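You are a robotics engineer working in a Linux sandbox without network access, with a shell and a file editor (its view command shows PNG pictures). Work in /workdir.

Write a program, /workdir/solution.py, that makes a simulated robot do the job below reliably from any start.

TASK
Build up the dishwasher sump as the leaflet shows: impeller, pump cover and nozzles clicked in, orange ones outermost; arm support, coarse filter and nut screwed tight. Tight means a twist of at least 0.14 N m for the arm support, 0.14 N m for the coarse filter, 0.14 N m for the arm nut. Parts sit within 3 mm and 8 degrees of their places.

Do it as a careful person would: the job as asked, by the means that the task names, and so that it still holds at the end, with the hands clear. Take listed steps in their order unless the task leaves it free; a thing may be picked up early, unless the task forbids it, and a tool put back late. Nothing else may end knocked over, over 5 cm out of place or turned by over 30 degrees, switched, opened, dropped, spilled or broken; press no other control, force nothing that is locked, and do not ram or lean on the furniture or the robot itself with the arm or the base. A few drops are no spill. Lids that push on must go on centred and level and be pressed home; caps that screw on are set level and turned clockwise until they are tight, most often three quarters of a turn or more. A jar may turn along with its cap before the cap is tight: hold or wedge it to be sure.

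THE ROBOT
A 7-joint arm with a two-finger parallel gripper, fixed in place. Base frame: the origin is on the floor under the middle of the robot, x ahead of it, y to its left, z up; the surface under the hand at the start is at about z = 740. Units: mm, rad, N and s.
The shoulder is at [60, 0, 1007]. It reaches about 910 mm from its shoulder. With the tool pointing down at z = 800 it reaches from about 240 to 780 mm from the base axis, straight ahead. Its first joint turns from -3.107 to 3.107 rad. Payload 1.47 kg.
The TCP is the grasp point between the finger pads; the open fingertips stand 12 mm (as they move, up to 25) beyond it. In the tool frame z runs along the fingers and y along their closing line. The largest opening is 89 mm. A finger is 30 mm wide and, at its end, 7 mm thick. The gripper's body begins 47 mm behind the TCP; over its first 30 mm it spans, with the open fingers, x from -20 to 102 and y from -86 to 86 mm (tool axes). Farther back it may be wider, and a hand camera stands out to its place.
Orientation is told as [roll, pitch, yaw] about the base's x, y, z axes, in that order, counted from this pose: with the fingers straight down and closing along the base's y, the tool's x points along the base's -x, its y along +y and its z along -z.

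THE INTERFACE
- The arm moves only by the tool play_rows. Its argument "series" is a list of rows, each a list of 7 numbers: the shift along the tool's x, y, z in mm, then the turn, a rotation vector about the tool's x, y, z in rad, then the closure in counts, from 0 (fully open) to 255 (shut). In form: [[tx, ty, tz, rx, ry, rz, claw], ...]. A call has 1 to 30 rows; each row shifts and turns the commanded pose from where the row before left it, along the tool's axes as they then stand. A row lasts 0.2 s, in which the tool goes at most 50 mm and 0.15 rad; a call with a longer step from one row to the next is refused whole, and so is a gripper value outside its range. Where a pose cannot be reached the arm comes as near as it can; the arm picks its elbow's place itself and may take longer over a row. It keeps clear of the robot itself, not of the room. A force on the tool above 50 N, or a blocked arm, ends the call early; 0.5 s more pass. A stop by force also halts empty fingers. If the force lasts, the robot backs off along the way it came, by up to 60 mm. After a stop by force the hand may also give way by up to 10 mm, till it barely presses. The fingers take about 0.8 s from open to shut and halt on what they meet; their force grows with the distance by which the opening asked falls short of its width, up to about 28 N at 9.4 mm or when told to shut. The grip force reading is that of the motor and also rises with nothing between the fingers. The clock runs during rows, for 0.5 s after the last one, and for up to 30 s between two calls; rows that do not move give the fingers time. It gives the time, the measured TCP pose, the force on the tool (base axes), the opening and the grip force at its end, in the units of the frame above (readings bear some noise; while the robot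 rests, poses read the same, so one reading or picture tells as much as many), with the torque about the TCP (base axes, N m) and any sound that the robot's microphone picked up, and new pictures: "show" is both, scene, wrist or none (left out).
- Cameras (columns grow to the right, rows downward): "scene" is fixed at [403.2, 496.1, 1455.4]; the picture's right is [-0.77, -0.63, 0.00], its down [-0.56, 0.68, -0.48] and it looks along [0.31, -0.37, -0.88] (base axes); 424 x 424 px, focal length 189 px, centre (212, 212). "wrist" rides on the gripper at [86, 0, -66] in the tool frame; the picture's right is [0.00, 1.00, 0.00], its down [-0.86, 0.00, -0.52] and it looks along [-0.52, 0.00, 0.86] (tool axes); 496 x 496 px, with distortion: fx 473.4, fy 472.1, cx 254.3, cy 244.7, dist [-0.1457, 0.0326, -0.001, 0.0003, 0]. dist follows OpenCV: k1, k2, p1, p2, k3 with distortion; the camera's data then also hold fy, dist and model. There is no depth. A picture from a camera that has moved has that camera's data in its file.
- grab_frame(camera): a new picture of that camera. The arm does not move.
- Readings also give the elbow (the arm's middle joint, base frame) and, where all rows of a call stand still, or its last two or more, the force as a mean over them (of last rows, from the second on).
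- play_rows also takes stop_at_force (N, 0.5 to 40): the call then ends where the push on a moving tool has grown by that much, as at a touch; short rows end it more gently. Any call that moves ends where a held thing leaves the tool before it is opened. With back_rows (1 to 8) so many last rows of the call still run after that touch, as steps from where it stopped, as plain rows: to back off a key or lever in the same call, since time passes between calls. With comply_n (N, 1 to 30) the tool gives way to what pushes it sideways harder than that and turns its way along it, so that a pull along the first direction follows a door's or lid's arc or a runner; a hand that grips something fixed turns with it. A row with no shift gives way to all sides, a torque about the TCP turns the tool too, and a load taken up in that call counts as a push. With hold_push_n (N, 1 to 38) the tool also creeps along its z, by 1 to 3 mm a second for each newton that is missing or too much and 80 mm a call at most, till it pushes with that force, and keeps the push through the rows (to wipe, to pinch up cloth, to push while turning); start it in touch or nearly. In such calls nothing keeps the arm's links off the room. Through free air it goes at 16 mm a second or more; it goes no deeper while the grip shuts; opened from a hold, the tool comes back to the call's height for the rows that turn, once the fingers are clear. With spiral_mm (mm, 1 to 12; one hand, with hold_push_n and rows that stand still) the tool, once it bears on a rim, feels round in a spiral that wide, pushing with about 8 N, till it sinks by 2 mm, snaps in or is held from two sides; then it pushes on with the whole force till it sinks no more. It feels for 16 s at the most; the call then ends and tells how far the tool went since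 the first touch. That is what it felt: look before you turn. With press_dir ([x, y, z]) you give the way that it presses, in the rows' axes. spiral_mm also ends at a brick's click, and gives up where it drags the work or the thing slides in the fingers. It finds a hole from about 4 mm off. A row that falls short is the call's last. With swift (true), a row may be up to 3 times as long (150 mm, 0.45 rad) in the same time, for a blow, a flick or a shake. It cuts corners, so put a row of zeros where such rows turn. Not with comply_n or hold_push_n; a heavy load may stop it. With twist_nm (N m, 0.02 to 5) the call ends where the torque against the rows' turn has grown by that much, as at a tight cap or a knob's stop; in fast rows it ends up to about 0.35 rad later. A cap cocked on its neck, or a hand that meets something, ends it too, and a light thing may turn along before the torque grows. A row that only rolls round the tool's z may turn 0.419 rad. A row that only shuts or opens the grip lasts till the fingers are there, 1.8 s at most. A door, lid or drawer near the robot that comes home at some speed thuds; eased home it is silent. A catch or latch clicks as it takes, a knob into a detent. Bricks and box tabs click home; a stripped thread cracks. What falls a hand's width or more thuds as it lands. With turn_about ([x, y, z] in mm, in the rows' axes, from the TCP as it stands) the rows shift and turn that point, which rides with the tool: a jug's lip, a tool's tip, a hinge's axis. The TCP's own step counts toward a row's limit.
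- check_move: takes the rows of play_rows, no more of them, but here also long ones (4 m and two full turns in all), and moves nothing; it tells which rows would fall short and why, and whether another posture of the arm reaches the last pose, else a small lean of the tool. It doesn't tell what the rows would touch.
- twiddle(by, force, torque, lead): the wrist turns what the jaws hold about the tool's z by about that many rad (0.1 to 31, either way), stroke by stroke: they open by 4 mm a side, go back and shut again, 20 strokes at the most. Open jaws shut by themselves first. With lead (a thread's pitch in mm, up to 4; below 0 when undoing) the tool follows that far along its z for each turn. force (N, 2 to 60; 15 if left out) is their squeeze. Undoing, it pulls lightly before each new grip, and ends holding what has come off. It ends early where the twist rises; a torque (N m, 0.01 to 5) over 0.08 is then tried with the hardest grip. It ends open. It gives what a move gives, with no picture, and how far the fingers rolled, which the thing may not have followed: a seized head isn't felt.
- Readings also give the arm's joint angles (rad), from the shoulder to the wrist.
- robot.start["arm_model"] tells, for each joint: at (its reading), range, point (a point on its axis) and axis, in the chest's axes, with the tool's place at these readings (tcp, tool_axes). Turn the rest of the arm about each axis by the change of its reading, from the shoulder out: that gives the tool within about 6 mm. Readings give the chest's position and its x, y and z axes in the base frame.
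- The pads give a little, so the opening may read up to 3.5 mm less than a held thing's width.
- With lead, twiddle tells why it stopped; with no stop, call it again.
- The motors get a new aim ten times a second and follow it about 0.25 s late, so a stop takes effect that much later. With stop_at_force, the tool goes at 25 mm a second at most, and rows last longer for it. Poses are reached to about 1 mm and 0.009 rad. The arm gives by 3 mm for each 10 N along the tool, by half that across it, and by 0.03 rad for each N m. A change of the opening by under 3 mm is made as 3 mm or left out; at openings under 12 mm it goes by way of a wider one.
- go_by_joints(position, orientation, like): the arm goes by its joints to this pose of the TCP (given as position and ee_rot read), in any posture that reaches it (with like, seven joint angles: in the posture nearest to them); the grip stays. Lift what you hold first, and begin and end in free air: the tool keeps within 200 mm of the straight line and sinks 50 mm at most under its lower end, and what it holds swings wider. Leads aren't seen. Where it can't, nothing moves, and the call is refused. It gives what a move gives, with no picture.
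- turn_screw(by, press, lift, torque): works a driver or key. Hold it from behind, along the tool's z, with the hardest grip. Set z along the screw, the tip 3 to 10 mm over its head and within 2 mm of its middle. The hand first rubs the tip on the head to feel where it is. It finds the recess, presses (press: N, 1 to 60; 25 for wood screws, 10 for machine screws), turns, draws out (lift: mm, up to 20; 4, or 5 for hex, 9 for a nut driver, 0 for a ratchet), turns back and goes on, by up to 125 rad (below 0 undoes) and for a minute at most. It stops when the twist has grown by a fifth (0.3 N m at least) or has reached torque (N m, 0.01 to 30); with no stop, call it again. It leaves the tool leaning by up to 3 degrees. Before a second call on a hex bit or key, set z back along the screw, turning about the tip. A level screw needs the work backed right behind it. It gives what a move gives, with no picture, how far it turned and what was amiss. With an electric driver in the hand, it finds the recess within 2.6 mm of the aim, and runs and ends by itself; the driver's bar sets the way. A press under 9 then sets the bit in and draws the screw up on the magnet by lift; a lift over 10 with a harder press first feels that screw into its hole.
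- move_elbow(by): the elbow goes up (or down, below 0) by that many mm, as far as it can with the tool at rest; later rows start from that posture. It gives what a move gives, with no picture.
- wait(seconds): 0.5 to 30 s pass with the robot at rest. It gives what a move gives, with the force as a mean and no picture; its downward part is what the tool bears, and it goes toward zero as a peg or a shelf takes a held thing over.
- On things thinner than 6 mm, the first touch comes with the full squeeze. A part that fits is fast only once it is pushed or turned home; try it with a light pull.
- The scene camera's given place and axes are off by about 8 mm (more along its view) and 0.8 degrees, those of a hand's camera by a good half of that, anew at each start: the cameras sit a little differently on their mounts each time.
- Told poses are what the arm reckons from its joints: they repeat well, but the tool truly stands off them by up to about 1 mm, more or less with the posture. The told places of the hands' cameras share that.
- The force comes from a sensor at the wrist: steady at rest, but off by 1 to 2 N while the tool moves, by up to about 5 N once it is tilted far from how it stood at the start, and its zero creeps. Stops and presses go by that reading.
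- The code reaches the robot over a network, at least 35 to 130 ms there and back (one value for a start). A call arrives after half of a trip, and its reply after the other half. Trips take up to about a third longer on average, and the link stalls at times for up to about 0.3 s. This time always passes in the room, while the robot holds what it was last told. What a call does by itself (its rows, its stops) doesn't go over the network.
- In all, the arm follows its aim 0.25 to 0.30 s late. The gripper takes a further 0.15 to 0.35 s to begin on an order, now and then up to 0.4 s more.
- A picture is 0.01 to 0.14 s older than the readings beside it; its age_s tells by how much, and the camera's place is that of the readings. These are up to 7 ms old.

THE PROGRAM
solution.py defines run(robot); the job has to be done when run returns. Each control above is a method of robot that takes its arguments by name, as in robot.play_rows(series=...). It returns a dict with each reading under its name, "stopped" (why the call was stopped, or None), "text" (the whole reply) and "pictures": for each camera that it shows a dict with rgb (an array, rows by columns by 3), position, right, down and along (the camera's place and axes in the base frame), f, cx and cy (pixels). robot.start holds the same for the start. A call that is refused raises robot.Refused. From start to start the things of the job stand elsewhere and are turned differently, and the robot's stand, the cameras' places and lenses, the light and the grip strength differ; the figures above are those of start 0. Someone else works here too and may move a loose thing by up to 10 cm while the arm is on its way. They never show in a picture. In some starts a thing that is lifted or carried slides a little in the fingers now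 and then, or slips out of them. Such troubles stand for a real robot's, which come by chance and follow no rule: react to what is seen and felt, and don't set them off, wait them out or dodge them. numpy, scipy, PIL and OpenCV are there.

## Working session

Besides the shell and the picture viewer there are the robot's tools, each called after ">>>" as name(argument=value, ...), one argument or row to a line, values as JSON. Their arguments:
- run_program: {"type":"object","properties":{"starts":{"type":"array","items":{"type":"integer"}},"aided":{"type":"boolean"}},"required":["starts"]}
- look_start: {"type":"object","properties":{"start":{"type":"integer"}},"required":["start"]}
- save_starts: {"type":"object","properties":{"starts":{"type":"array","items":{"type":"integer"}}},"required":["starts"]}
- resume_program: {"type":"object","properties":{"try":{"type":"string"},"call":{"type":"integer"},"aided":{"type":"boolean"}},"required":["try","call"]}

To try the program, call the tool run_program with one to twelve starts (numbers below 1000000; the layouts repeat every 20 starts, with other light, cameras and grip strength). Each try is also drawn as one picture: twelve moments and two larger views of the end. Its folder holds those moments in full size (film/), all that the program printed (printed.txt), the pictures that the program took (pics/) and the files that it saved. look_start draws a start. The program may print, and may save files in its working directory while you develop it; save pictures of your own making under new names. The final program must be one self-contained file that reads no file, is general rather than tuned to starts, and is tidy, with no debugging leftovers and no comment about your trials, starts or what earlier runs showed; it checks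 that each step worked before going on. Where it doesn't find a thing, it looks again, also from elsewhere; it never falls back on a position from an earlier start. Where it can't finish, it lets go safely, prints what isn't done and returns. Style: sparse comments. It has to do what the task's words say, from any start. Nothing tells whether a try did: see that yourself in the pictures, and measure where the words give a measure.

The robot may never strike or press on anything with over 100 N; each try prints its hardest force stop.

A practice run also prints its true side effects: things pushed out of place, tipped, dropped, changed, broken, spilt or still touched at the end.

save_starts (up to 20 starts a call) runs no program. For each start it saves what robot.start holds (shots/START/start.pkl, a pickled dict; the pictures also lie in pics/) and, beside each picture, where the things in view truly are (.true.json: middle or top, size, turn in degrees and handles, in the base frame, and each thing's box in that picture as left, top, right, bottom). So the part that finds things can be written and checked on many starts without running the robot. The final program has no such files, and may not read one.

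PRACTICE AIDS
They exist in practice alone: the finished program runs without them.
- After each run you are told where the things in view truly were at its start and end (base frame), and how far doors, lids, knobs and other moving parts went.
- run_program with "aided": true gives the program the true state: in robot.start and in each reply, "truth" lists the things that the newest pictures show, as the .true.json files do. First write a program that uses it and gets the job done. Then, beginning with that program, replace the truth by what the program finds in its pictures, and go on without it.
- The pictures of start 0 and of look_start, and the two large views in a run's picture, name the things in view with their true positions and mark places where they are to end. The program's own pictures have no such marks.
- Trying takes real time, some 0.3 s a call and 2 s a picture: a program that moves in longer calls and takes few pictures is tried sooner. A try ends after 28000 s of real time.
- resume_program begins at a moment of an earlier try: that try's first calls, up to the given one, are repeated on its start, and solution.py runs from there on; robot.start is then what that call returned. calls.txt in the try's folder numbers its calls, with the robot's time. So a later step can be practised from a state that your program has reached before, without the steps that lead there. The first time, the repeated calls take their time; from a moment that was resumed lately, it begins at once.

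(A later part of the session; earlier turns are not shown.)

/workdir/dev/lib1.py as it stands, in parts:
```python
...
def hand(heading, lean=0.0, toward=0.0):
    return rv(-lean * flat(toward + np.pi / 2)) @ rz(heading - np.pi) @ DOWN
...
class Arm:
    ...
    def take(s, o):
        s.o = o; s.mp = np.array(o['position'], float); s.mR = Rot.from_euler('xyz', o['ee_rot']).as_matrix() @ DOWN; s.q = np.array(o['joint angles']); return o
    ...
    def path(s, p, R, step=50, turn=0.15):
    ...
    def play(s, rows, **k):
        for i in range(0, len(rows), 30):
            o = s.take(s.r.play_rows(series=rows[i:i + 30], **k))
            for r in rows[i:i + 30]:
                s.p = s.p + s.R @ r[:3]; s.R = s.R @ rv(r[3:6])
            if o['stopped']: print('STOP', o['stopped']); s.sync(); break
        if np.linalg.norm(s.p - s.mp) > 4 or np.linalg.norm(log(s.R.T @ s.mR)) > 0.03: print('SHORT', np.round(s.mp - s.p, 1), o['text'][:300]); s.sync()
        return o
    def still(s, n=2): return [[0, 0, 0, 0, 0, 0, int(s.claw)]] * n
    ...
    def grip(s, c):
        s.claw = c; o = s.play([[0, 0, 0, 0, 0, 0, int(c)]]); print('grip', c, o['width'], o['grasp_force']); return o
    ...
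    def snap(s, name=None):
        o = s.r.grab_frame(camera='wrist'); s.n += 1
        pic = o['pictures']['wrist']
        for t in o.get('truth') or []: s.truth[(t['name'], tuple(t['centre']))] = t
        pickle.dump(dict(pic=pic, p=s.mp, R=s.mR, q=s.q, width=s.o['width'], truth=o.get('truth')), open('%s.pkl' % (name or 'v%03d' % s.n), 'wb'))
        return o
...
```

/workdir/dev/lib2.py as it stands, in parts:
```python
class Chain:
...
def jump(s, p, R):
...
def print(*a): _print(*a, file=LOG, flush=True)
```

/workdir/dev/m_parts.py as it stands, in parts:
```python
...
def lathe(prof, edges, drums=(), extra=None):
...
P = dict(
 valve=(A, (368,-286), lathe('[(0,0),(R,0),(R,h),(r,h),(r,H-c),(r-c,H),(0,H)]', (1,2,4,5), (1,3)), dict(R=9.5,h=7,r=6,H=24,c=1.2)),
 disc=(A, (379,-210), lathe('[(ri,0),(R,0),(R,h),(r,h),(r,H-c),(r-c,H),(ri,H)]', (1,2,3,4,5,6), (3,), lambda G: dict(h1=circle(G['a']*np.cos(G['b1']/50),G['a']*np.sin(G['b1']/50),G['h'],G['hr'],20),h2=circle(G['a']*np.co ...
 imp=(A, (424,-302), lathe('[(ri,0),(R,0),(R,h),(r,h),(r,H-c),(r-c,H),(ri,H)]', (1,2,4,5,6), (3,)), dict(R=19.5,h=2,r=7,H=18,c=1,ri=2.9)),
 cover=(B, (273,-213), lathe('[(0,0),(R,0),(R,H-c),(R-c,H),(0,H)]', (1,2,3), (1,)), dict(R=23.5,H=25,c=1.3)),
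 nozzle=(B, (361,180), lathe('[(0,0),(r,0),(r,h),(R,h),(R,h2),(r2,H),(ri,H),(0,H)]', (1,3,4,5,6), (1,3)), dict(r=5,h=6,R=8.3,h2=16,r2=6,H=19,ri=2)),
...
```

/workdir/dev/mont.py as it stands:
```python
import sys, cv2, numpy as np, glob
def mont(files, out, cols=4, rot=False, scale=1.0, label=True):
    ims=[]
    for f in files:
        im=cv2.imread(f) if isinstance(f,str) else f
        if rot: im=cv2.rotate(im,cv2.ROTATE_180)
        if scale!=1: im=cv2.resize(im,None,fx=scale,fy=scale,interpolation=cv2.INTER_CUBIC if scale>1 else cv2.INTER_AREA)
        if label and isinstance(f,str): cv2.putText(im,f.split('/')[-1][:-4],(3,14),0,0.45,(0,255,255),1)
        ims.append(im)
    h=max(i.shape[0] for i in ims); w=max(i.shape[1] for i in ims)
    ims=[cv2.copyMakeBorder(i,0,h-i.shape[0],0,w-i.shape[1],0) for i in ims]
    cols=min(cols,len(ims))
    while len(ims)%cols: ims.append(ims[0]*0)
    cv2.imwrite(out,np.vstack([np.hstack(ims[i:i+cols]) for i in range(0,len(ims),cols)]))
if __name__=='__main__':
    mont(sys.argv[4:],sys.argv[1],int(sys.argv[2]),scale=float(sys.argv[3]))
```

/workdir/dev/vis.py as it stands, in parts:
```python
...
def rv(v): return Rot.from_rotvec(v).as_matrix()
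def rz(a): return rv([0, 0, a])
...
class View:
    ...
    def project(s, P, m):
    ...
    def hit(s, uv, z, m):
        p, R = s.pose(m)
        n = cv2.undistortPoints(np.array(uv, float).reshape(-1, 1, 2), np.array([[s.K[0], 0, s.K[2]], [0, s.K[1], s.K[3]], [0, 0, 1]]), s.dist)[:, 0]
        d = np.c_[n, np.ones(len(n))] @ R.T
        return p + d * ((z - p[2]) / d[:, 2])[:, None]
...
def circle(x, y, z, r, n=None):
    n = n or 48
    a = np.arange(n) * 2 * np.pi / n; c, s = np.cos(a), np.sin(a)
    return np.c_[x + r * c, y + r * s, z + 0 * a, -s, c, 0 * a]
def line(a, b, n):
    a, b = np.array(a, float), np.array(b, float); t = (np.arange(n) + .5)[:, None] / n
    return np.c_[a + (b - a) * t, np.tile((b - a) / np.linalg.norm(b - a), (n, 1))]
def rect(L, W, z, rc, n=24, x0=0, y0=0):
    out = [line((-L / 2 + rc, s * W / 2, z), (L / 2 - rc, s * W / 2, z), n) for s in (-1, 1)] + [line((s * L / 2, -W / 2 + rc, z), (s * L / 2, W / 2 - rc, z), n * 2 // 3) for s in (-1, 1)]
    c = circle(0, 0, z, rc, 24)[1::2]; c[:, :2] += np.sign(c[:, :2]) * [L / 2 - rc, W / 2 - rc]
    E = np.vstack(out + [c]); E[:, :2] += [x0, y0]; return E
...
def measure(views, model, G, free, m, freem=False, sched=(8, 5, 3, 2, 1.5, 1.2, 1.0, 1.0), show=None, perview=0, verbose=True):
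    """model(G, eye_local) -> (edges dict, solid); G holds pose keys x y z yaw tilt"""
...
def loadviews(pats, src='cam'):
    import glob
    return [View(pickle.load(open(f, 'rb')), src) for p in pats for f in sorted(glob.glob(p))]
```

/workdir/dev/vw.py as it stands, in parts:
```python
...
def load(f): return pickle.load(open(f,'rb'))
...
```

View /workdir/tmp/a.png

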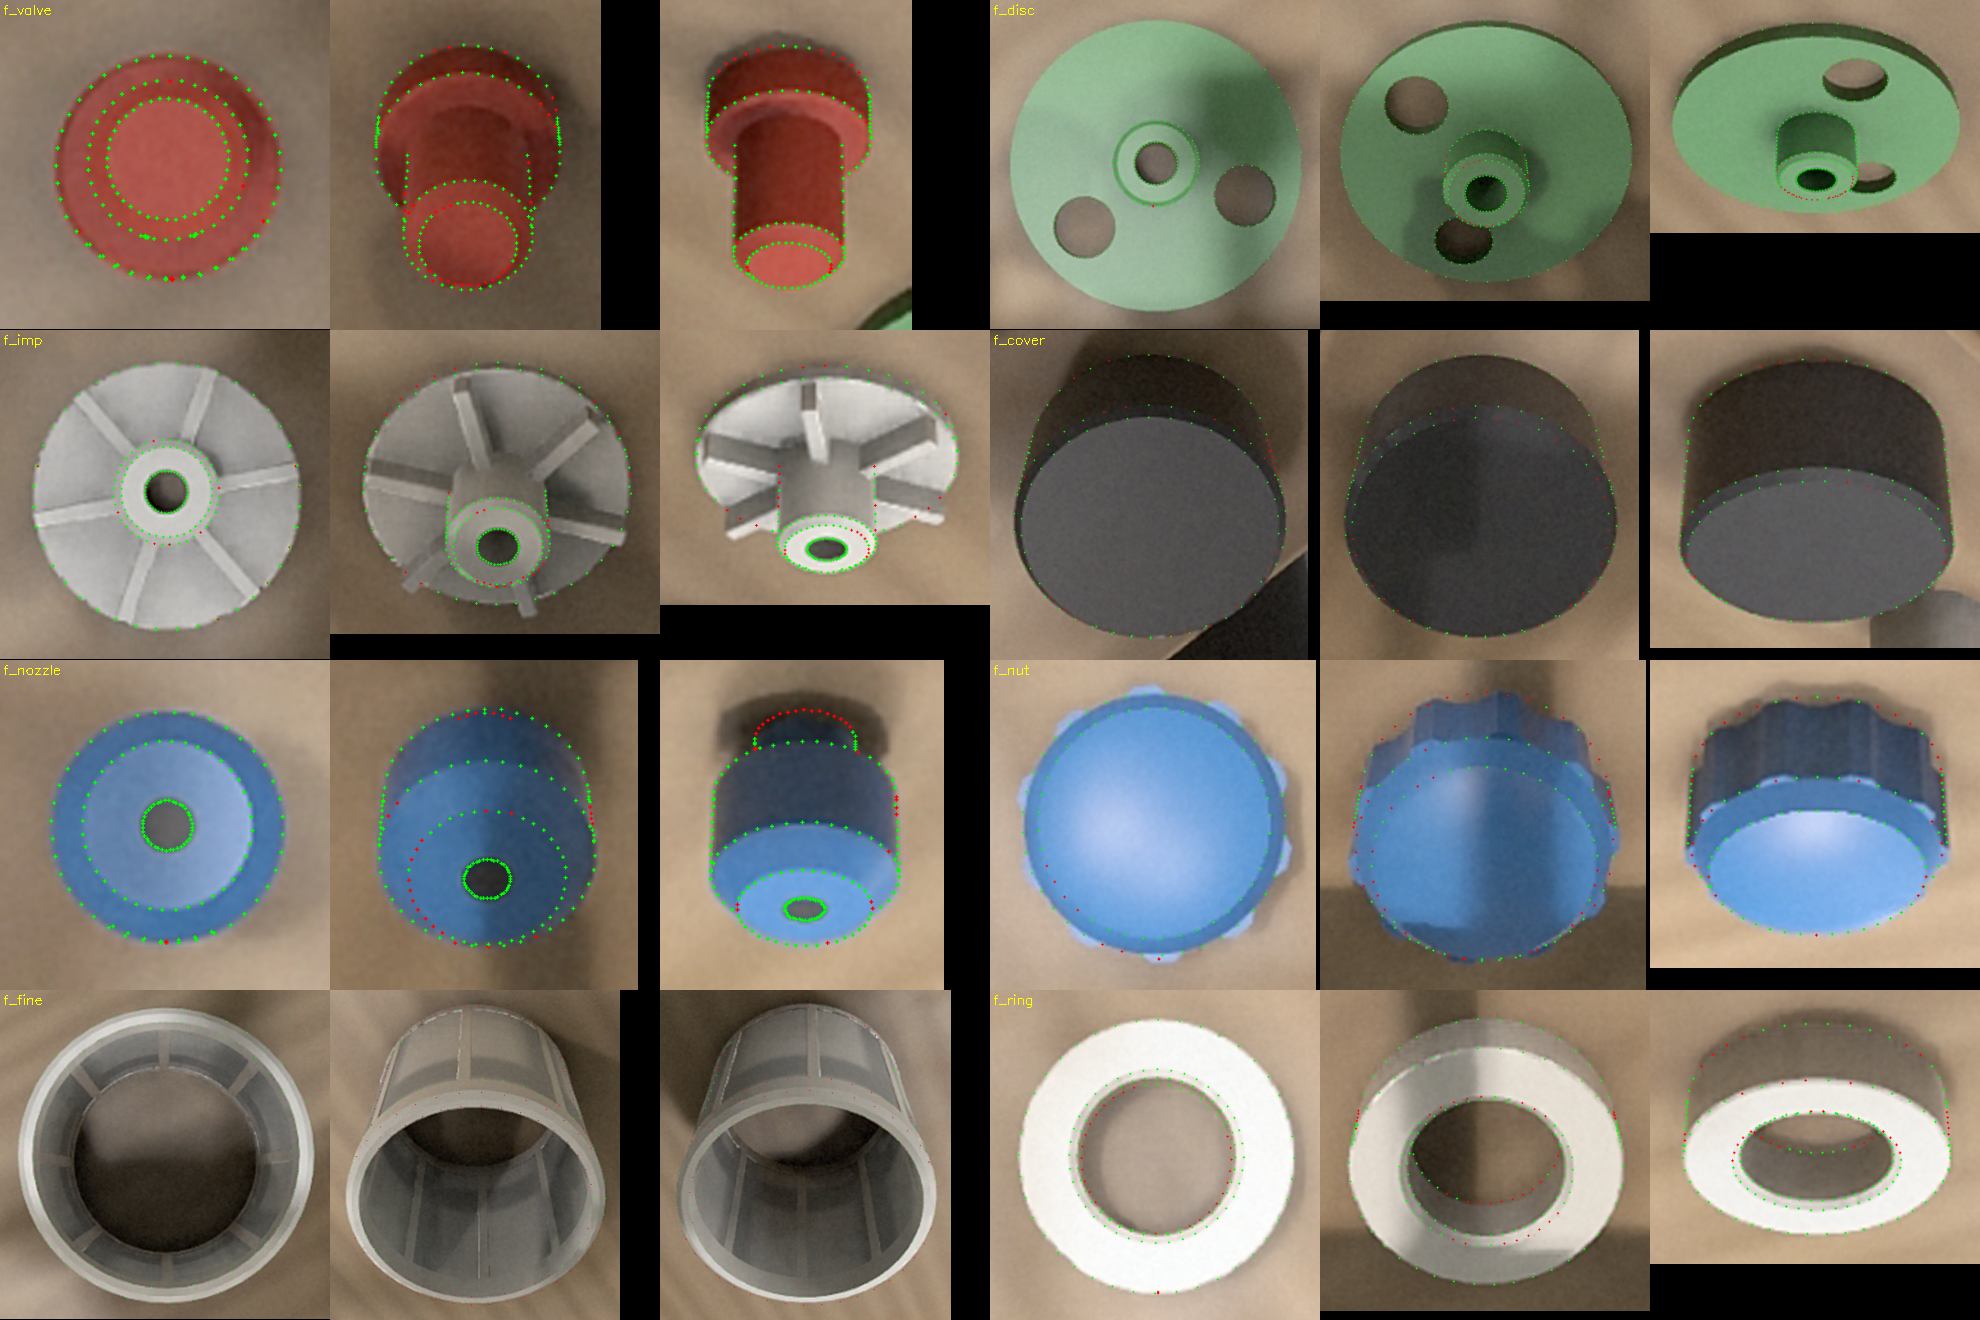

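```bash
cd /workdir/dev; cat > t2.py <<'EOF'
import sys; sys.argv=sys.argv[:1]
from m_parts import *
def run(name, pats, model, G, pose, fixed=(), sch=(12,10,8,6,4,3), sz=420):
    V = loadviews(pats, 'tcp'); free=[k for k in G if k not in fixed]; G={**G, **pose}
    pf=[k for k in pose if k not in fixed]
    print('==',name)
    G,_,_ = measure(V, model, G, pf, m, False, sch, verbose=False)
    G,_,_ = measure(V, model, G, pf+free, m, False, (5,4,3,3,2.5,2,2,1.5,1.5,1,1), perview=30, show=('/workdir/tmp/f_%s.png'%name, sz, 4, (0,1,3,len(V)-1)))
    return G
def axis(yaw,tilt): return rz(np.radians(yaw))@rv([0,np.radians(tilt),0])@[0,0,1]
# support
v=loadviews([B%'support'],'tcp')[0]
tip=v.hit([(84+85/1.15,78+200/1.15)],745,m)[0]; base=v.hit([(84+327/1.15,78+155/1.15)],779,m)[0]; d=tip-base; yaw=np.degrees(np.arctan2(d[1],d[0])); print(tip,base,yaw)
run('support',[B%'support'],lathe('[(0,hi),(ri,hi),(ri,0),(R,0),(R,h-c),(R-c,h),(r,h),(r,h2),(r2,h2),(r2,h3-c2),(r2-c2,h3),(r3,h3),(r3,H),(0,H)]',(1,2,3,4,5,7,9,10,12),(3,6,8,11)),
    dict(hi=16,ri=38,R=42,h=20,c=1,r=14.5,h2=63,r2=10,h3=102,c2=1.5,r3=4,H=113),dict(x=base[0],y=base[1],z=779,yaw=yaw,tilt=111))
v=loadviews([B%'coarse'],'tcp')[0]
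top=v.hit([(84+(930-782)/1.15,78+(508-391)/1.15)],781,m)[0]; base=v.hit([(84+(1058-782)/1.15,78+(668-391)/1.15)],764,m)[0]; d=top-base; yaw=np.degrees(np.arctan2(d[1],d[0])); print(top,base,yaw)
def bar(G):
    E=rect(G['bl'],G['bw'],G['H'],1.0,12); return dict(bar=E[:40])
def cmodel(G,eye):
    E,s=lathe('[(ri,0),(r,0),(r,h),(R,h),(R,h2),(0,h2),(0,h),(ri,h)]',(0,1,2,3,4),(1,),bar)(G,eye)
    return E,lambda P: s(P)|((np.abs(P[...,0])<G['bl']/2-.3)&(np.abs(P[...,1])<G['bw']/2-.3)&(P[...,2]>G['h2'])&(P[...,2]<G['H']-.3))
G=dict(ri=20,r=23,h=82,R=41,h2=86,H=101,bl=50,bw=10)
V=loadviews([B%'coarse'],'tcp')
pose=dict(x=base[0],y=base[1],z=763,yaw=yaw,tilt=78)
G1,_,_=measure(V,lathe('[(ri,0),(r,0),(r,h),(R,h),(R,h2),(0,h2),(0,h),(ri,h)]',(0,1,2,3,4),(1,)),{**G,**pose},list(pose),m,False,(12,10,8,6,4,3))
for r in (-130+180-yaw,):
    pass
import itertools
for roll in (-30,0,30):
    run('coarse%d'%roll,[B%'coarse'],cmodel,G,{**{k:G1[k] for k in pose},'roll':roll},sch=(8,6,5,4,3))
# spray arm
def arm(G,eye):
    g=type('G',(),G); E={}
    E['side']=np.vstack([line((sx*30,sy*(g.w0+(g.w1-g.w0)*(30-24)/(150-24)),g.h),(sx*145,sy*(g.w0+(g.w1-g.w0)*(145-24)/(150-24)),g.h),20) for sx in (-1,1) for sy in (-1,1)])
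    E['end']=np.vstack([line((s*g.L,-6,g.h),(s*g.L,6,g.h),5) for s in (-1,1)])
    for k in ('a1','a2','a3'): E[k]=np.vstack([circle(s*G[k],0,g.h,g.hr,16) for s in (-1,1)])
    E['hub']=circle(0,0,g.H,g.R); E['bore']=circle(0,0,g.H,g.ri)
    E['hb']=np.vstack([circle(s*G[k],0,g.hb,g.hr,16) for s in (-1,1) for k in ('a1','a2','a3')])
    def solid(P):
        r=np.hypot(P[...,0],P[...,1]); hole=np.min([np.hypot(np.abs(P[...,0])-G[k],P[...,1]) for k in ('a1','a2','a3')],0)<g.hr+.2
        return ((r<g.R-.3)&(r>g.ri+.3)&(P[...,2]<g.H-.3))|((P[...,2]<g.h-.3)&~hole&(r>g.ri+.3))
    return E,solid
run('arm',[B%'arm','/workdir/runs/006_start1/ring_?.pkl','/workdir/runs/006_start1/nut_[05].pkl'],arm,dict(w0=24,w1=12,h=17,L=156,a1=56,a2=98,a3=140,hr=5.2,H=20,R=20,ri=10.5,hb=8),dict(x=295,y=-2,z=740,yaw=-90),('z',),sch=(5,4,3))
def screen(G,eye):
    g=type('G',(),G)
    E=dict(out=rect(g.L,g.W,g.h,g.rc),hole=circle(g.hx,0,g.h,g.hr),co=circle(g.cx,0,g.cz,g.co),ci=circle(g.cx,0,g.cz,g.ci),ci2=circle(g.cx,0,g.cz2,g.ci2),cb=circle(g.cx,0,0,g.ci2),bar=rect(g.bw,g.bl,g.H,1,12,g.bx)[:40])
    def solid(P):
        r=np.hypot(P[...,0]-g.cx,P[...,1]); z=P[...,2]
        return ((r<g.co-.3)&(r>g.ci+.3)&(z<g.cz-.3))|((r<g.co-.3)&(r>g.ci2+.3)&(z<g.cz2-.3))|((np.abs(P[...,0]-g.bx)<g.bw/2-.3)&(np.abs(P[...,1])<g.bl/2-.3)&(z<g.H-.3))
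    return E,solid
run('screen',[B%'screen',B%'handle'],screen,dict(L=270,W=170,h=2,rc=25,hx=65,hr=16.5,cx=-70,cz=12,co=45,ci=42,ci2=40.7,cz2=10.5,bw=9,bl=50,H=17,bx=0),dict(x=522,y=352,z=740,yaw=-98),('z',),sch=(5,4,3))
EOF
python3 t2.py | sed 's/| m.*//' && cd .. && python3 dev/mont.py tmp/a.png 1 1 tmp/f_{support,coarse0,arm,screen}.png
```

```text
[ 535.96325628 -181.46068878  745.        ] [ 505.44758823 -281.06575569  779.        ] 72.96668378750054
== support
x=505.43 y=-280.35 z=784.47 yaw=72.87 tilt=110.77 hi=13.19 ri=38.53 R=41.80 h=17.25 c=1.47 r=14.81 h2=61.77 r2=9.94 h3=101.63 c2=1.46 r3=3.75 H=111.06 
    c7:0.37/0.68 d6:0.32/0.94 d8:0.21/0.92 c3:0.31/1.21 c1:0.19/0.62 d3:0.11/1.08 c4:0.21/0.72 c9:0.23/0.83 c2:0.71/0.82 c5:0.14/0.61 c12:0.34/0.73 c10:0.28/0.73 d11:0.37/0.79
[ 459.95921249 -411.34146563  781.        ] [ 377.17905325 -397.89506958  764.        ] -9.226258387599817
x=379.56 y=-397.96 z=763.94 yaw=-9.16 tilt=78.65 
    c1:0.60/2.37 c4:1.21/2.03 c3:0.64/1.72 d1:1.35/1.77 c2:1.30/0.59 c0:0.90/2.06
== coarse-30
x=379.84 y=-398.10 z=762.89 yaw=-9.06 tilt=78.00 roll=-32.86 ri=21.51 r=23.79 h=82.39 R=40.89 h2=85.62 H=101.41 bl=53.08 bw=10.41 
    c3:0.18/1.70 d1:0.49/1.76 c1:0.32/2.34 c4:0.39/2.02 bar:0.69/0.13 c0:0.51/1.97 c2:0.22/0.63
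== coarse0
x=379.91 y=-398.12 z=762.90 yaw=-9.03 tilt=77.99 roll=17.13 ri=23.72 r=23.80 h=82.34 R=40.90 h2=85.55 H=101.14 bl=42.69 bw=9.53 
    c3:0.25/1.25 d1:0.49/1.75 c1:0.41/1.82 c4:0.47/1.96 bar:0.46/1.93 c0:0.38/1.82 c2:0.39/0.48
== coarse30
x=379.91 y=-398.13 z=762.92 yaw=-9.03 tilt=78.01 roll=17.75 ri=23.71 r=23.79 h=82.33 R=40.90 h2=85.54 H=101.12 bl=42.75 bw=9.96 
    c3:0.25/1.29 d1:0.50/1.75 c1:0.43/1.83 c4:0.44/1.99 bar:0.48/1.92 c0:0.36/1.83 c2:0.44/0.47
== arm
x=295.71 y=-1.92 yaw=-89.88 w0=22.30 w1=12.98 h=15.93 L=156.02 a1=56.64 a2=94.89 a3=139.84 hr=5.10 H=19.95 R=18.47 ri=10.39 hb=8.51 
    bore:0.08/2.85 a2:0.09/3.61 a1:0.73/0.07 hb:0.33/0.74 side:0.08/1.88 hub:0.11/0.50 end:0.09/1.82 a3:0.09/3.71
== screen
x=522.96 y=352.48 yaw=-98.42 L=269.97 W=170.03 h=2.93 rc=25.15 hx=64.97 hr=16.30 cx=-69.85 cz=13.72 co=44.85 ci=40.74 ci2=40.78 cz2=13.49 bw=9.49 bl=51.66 H=16.22 bx=-0.97 
    cb:0.34/0.64 out:0.10/1.94 bar:0.34/1.00 hole:0.15/1.95 ci2:0.09/1.94 co:0.59/1.05 ci:0.20/1.94
```

View /workdir/tmp/a.png

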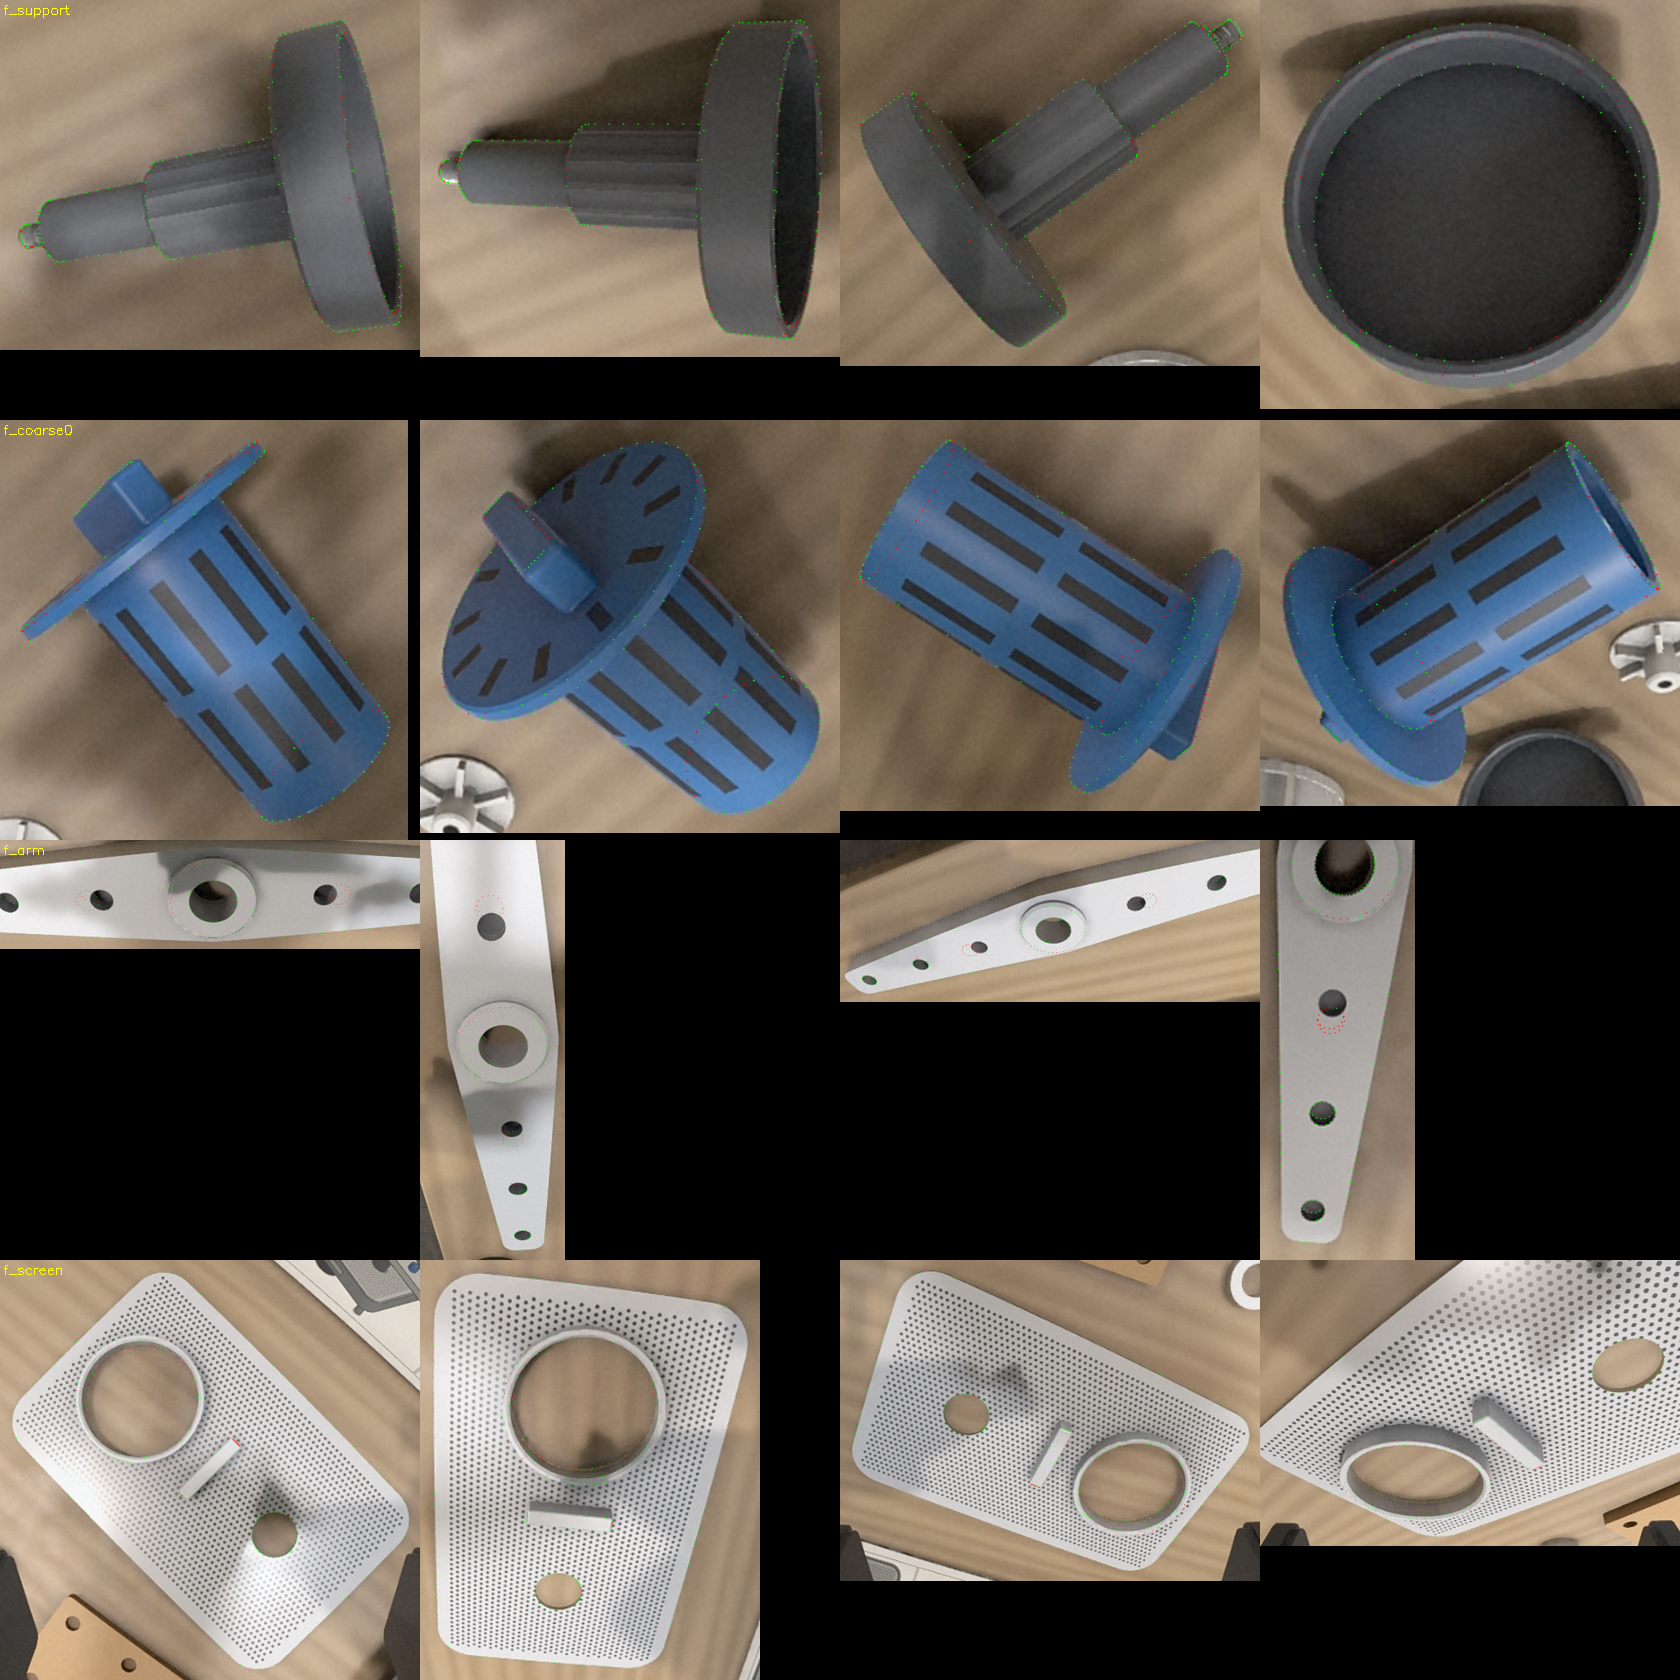

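```bash
cd /workdir
cat dev/lib1.py dev/lib2.py - > solution.py <<'EOF'
def run(robot):
    a = Arm(robot); a.chain = Chain(robot.start)
    def show(tag): print(tag, a.o['t'], a.o['position'], a.o['ee_rot'], a.o['force'], a.o['ft_torque'], a.o['width'])
    a.jump([400, 110, 900], hand(0.3))
    a.jump([370, 90, 800], hand(np.pi / 2))
    for c in (0, 60, 120, 160, 200, 255):
        a.grip(c); a.play(a.still()); a.snap('f%03d' % c)
    for c in (255, 200, 120, 0):
        a.jump([372, 70, 800], hand(0))
        a.grip(c)
        o = a.play([[0, 0, 5, 0, 0, 0, c]] * 12, stop_at_force=3); show('touch%d' % c); print(o['text'][-400:] if c == 255 else '')
        a.take(robot.wait(seconds=0.5)); show('after')
        a.play([[0, 0, -15, 0, 0, 0, c]] * 2 + a.still())
    a.grip(200)
    for i in range(4):
        a.jump([372, 70, 850], hand(0)); show('j')
        for k in (1, 1, 5, 5):
            a.play([[0, 0, 10 / k, 0, 0, 0, 200]] * k + a.still(1)); show('dn')
    for d in (0.2, 0.4, 0.6, 0.8, 1.0, 1.5):
        a.jump([372, 70, 850], hand(0)); show('j')
        for i in range(4):
            a.play([[d, 0, 0, 0, 0, 0, 200]] + a.still(1)); show('x%.1f' % d)
    a.jump([372, 70, 850], hand(0))
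    for i in range(8):
        a.play([[0, 0, 0, 0, 0, 0.003, 200]] + a.still(1)); show('rz')
    a.jump([372, 70, 772], hand(0))
    o = a.play(a.still(10), hold_push_n=10); show('push'); print(o['text'][-300:])
    o = a.play(a.still(1)); show('after')
    o = a.play(a.still(5), hold_push_n=20); show('push20')
    a.play([[0, 0, -15, 0, 0, 0, 200]] * 2 + a.still()); show('up30')
EOF
```

```text
(no output)
```

>>> run_program(
  starts=[1],
)

```text
start 1: the program ran to its end; ended at 149 s after 123 calls; force stops 1, the hardest at 50 N; side effects: none; picture: runs/008_start1/film.png
truly, at the start (base frame, mm): dishwasher sump middle [517.0, 29.0, 776.0], turned -93.0 degrees; diverter disc middle [379.0, -210.0, 748.0], turned 97.0 degrees; filter screen middle [522.0, 352.0, 748.0], turned -98.0 degrees; fine filter middle [648.0, -330.0, 783.0], turned -164.0 degrees; bearing ring middle [365.0, 439.0, 745.0], turned -88.0 degrees; spray arm middle [295.0, -2.0, 750.0], turned -90.0 degrees; thrust washer middle [293.0, 442.0, 744.0], turned -19.0 degrees; pump impeller middle [424.0, -302.0, 749.0], turned 1.0 degrees; pump cover middle [273.0, -213.0, 752.0], turned -23.0 degrees; arm support middle [520.0, -229.0, 765.0], turned 73.0 degrees; coarse filter middle [429.0, -405.0, 774.0], turned -130.0 degrees; blue nozzle middle [361.0, 180.0, 749.0], turned 179.0 degrees; blue nozzle middle [401.0, 533.0, 749.0], turned -76.0 degrees; nozzle holder middle [348.0, 315.0, 745.0], turned -90.0 degrees
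truly, at the end (base frame, mm): dishwasher sump middle [517.0, 29.0, 776.0], turned -93.0 degrees; diverter disc middle [379.0, -210.0, 748.0], turned 97.0 degrees; filter screen middle [522.0, 352.0, 748.0], turned -98.0 degrees; fine filter middle [648.0, -330.0, 783.0], turned -164.0 degrees; spray arm middle [295.0, -2.0, 750.0], turned -90.0 degrees; pump impeller middle [424.0, -302.0, 749.0], turned 1.0 degrees; pump cover middle [273.0, -213.0, 752.0], turned -23.0 degrees; arm support middle [520.0, -229.0, 765.0], turned 73.0 degrees; coarse filter middle [429.0, -405.0, 774.0], turned -130.0 degrees; nozzle holder middle [348.0, 315.0, 745.0], turned -90.0 degrees
```

```bash
cd /workdir; d=$(ls -d runs/*_start1 | tail -1); echo $d; grep -v '^jump\|^grip\|^$\|^chest\|^elbow\|^joint\|^width\|^grasp' $d/log.txt | awk '{if ($1=="j"||$1=="dn"||$1~/^x/||$1=="rz") print $1,$3,$4,$5,$6,$7,$8; else print}' | tr -d '[],' | cut -c1-150 | paste -sd'|' | fold -w 3000
python3 -c "
import sys,os; sys.path.insert(0,'dev')
from vis import *
from mont import mont
_,m=pickle.load(open('tmp/sump1.pkl','rb'))
ims=[]
for c in (0,120,200):
    v=loadviews(['$d/f%03d.pkl'%c],'tcp')[0]; w=v.d['width']
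    im=cv2.resize((255*(v.rgb[...,::-1]/255.)**.5).astype(np.uint8),None,fx=2,fy=2,interpolation=cv2.INTER_CUBIC)
    th=np.arcsin((w/2-9)/55); tip=12+55*np.cos(th)-42.04
    for s in (-1,1):
        for a,b in [((15,0,0),(15,0,-38)),((15,0,0),(15,7,0)),((15,0,0),(-15,0,0)),((-15,0,0),(-15,0,-38)),((15,7,0),(15,7,-38)),((15,0,-38),(-15,0,-38))]:
            P=line(a,b,20)[:,:3]*[1,s,1]+[0,s*w/2,tip]
            for u in v.project(P@v.d['R'].T+v.d['p'],m): cv2.circle(im,(int(u[0]*2+1),int(u[1]*2+1)),1,(0,255,0),-1)
    ims.append(im[440:])
mont(ims,'tmp/a.png',2)
"
```

```text
runs/008_start1
SHORT  9.1 -2.1 14.1 t: 7.9|position: 379.1 87.9 814.1|ee_rot: 0.061 0.005 -1.59|force: -1.1 -0.4 3.3|mean force: -0.99 -0.3 3.18|ft_torque: 0.0 -0.18 -0.04|SHORT 5.6 0.4 6.2 t: 11.5|position: 384.7 88.3 820.3|ee_rot: 0.084 0.01 -1.595|force: 4.8 -1.9 11.5|mean force: 2.58 -1.99 8.49|ft_torque: -0.11 -0.55 -0.13|SHORT -6.8 -0.4 -7.4 t: 14.5|position: 377.9 87.9 812.9|ee_rot: 0.052 0.004 -1.593|force: 0.2 0.0 0.4|mean force: 2.18 -1.04 5.52|ft_torque: 0.0 0.02 0.0|STOP stopped in row 9: the force on the tool changed by as much as was asked; the commanded pose now lies on the row's line as far along as the tool g|touch255 30.1 371.7 70.1 764.8 -0.005 -0.002 -3.14 0.2 0.3 0.6 -0.04 0.04 0.0 0.0|.789 0.016 0.379 0.204|stops so far: 1 the hardest at 50 N|stopped in row 9: the force on the tool changed by as much as was asked; the commanded pose now lies on the row's line as far along as the tool got|after 31.2 371.7 70.1 764.8 -0.005 -0.002 -3.14 0.1 0.2 0.3 -0.01 0.03 0.0 0.0|STOP stopped in row 9: the force on the tool changed by as much as was asked; the commanded pose now lies on the row's line as far along as the tool g|touch200 38.2 371.4 70.3 765.5 0.002 -0.004 -3.14 -0.7 0.0 1.2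 0.01 -0.05 0.01 18.8|after 39.4 371.6 70.3 765.6 0.002 -0.004 -3.14 -0.2 0.2 0.4 -0.02 -0.01 0.0 18.8|STOP stopped in row 9: the force on the tool changed by as much as was asked; the commanded pose now lies on the row's line as far along as the tool g|touch120 46.5 372.3 70.2 763.6 0.002 -0.004 -3.14 -0.8 -0.6 2.3 0.07 -0.06 0.0 46.7|after 47.7 372.4 70.2 763.6 0.002 -0.002 -3.14 0.2 -0.2 0.6 0.04 -0.03 -0.01 46.7|STOP stopped in row 11: the force on the tool changed by as much as was asked; the commanded pose now lies on the row's line as far along as the tool |touch0 55.4 371.8 70.2 752.3 0.0 -0.004 -3.14 -0.4 -0.3 1.3 0.0 -0.02 0.01 88.7|after 56.6 371.8 70.2 752.3 0.0 -0.002 -3.14 -0.2 0.0 0.9 0.0 -0.01 0.0 88.7|j 372.4 70.2 849.8 0.002 0.0 -3.141|dn 371.8 70.1 840.3 0.002 0.0 -3.141|dn 371.8 70.0 830.0 0.002 -0.001 -3.141|dn 372.0 70.4 819.7 0.002 -0.001 -3.141|dn 372.0 69.3 809.7 0.002 0.0 -3.141|j 372.1 69.5 849.8 0.002 0.0 -3.142|dn 371.8 70.3 840.4 0.002 0.0 -3.142|dn 371.8 70.3 830.3 0.002 -0.002 -3.141|dn 372.0 70.0 819.4 0.002 -0.002 -3.141|dn 372.5 70.1 809.6 0.002 -0.002 -3.141|j 371.7 70.1 849.5 0.002 0.0 -3.141|dn 371.7 70.1 839.9 0.002 0.0 -3.141|dn 371.7 70.2 830.2 0.002 -0.001 -3.141|dn 372.1 69.9 820.2 0.002 -0.001 -3.141|dn 372.1 70.3 810.2 0.002 0.0 -3.141|j 371.5 70.4 850.1 0.002 0.0 -3.142|dn 371.9 69.5 840.2 0.002 0.0 -3.142|dn 372.1 69.5 829.9 0.002 -0.002 -3.142|dn 372.4 70.0 819.9 0.002 -0.002 -3.142|dn 372.0 70.4 809.9 0.002 0.0 -3.142|j 372.4 70.1 850.2 0.002 0.0 -3.142|x0.2 372.4 70.1 850.2 0.002 0.0 -3.142|x0.2 372.4 70.1 850.2 0.002 0.0 -3.142|x0.2 372.4 70.1 850.2 0.002 0.0 -3.142|x0.2 372.4 70.1 850.2 0.002 0.0 -3.142|j 372.4 70.1 850.2 0.002 0.0 -3.142|x0.4 372.4 70.1 850.2 0.002 0.0 -3.142|x0.4 372.4 70.1 850.2 0.002 0.0 -3.142|x0.
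4 373.7 70.3 850.4 0.002 0.0 -3.142|x0.4 373.8 70.2 850.4 0.002 0.0 -3.142|j 372.5 70.0 850.2 0.002 0.0 -3.142|x0.6 372.5 70.0 850.2 0.002 0.0 -3.142|x0.6 373.6 70.3 850.0 0.002 0.0 -3.142|x0.6 373.6 70.3 850.0 0.002 0.0 -3.142|x0.6 374.6 69.6 850.2 0.002 0.0 -3.142|j 372.5 69.8 850.4 0.002 0.0 -3.142|x0.8 372.5 69.8 850.4 0.002 0.0 -3.142|x0.8 373.7 70.0 850.3 0.002 0.0 -3.142|x0.8 374.6 69.8 850.3 0.002 0.0 -3.142|x0.8 374.5 69.8 850.3 0.002 0.0 -3.142|j 372.4 69.9 850.2 0.002 0.0 -3.142|x1.0 372.4 69.9 850.3 0.002 0.0 -3.142|x1.0 373.7 70.3 850.0 0.002 0.0 -3.142|x1.0 374.7 69.6 850.1 0.002 0.0 -3.142|x1.0 376.1 70.0 850.1 0.002 0.0 -3.142|j 371.9 69.6 850.1 0.002 0.0 -3.142|x1.5 373.4 70.0 850.3 0.002 0.0 -3.142|x1.5 374.9 70.5 850.1 0.002 0.0 -3.142|x1.5 376.6 69.4 850.1 0.002 0.0 -3.142|x1.5 378.2 69.7 850.2 0.002 0.0 -3.142|rz 372.3 69.9 850.1 0.002 0.0 -3.142|rz 372.3 69.8 850.0 0.002 0.0 3.133|rz 372.3 69.8 850.0 0.002 0.0 3.133|rz 372.3 69.8 850.0 0.002 0.0 3.133|rz 372.3 69.8 850.0 0.002 0.0 3.124|rz 372.3 69.8 850.0 0.002 0.0 3.124|rz 372.3 69.8 850.0 0.002 0.0 3.124|rz 372.3 69.8 850.0 0.002 0.0 3.115|SHORT  0.4  0.2 -6.6 t: 144.7|position: 372.4 70.2 765.4|ee_rot: 0.0 0.0 3.136|force: -3.2 -0.9 9.1|mean force: -2.79 -0.85 8.52|ft_torque: 0.02 0.1 0.02|push 144.7 372.4 70.2 765.4 0.0 0.0 3.136 -3.2 -0.9 9.1 0.02 0.1 0.02 18.8| 0.1|stops so far: 1 the hardest at 50 N|after 145.5 372.4 70.2 765.4 0.0 0.0 3.136 -3.0 -1.2 9.0 0.05 0.13 0.01 18.8|push20 147.4 372.4 70.2 765.4 0.0 0.002 3.136 -6.6 -0.3 19.2 0.04 0.21 -0.02 19.1|SHORT -0.1 -0.1 -7.2 t: 148.9|position: 372.3 70.1 788.2|ee_rot: 0.0 0.002 3.136|force: 0.2 -0.1 -0.1|mean force: -0.05 -0.08 0.18|ft_torque: 0.02 0.03 0.0|up30 148.9 372.3 70.1 788.2 0.0 0.002 3.136 0.2 -0.1 -0.1 0.02 0.03 0.0 18.8
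```

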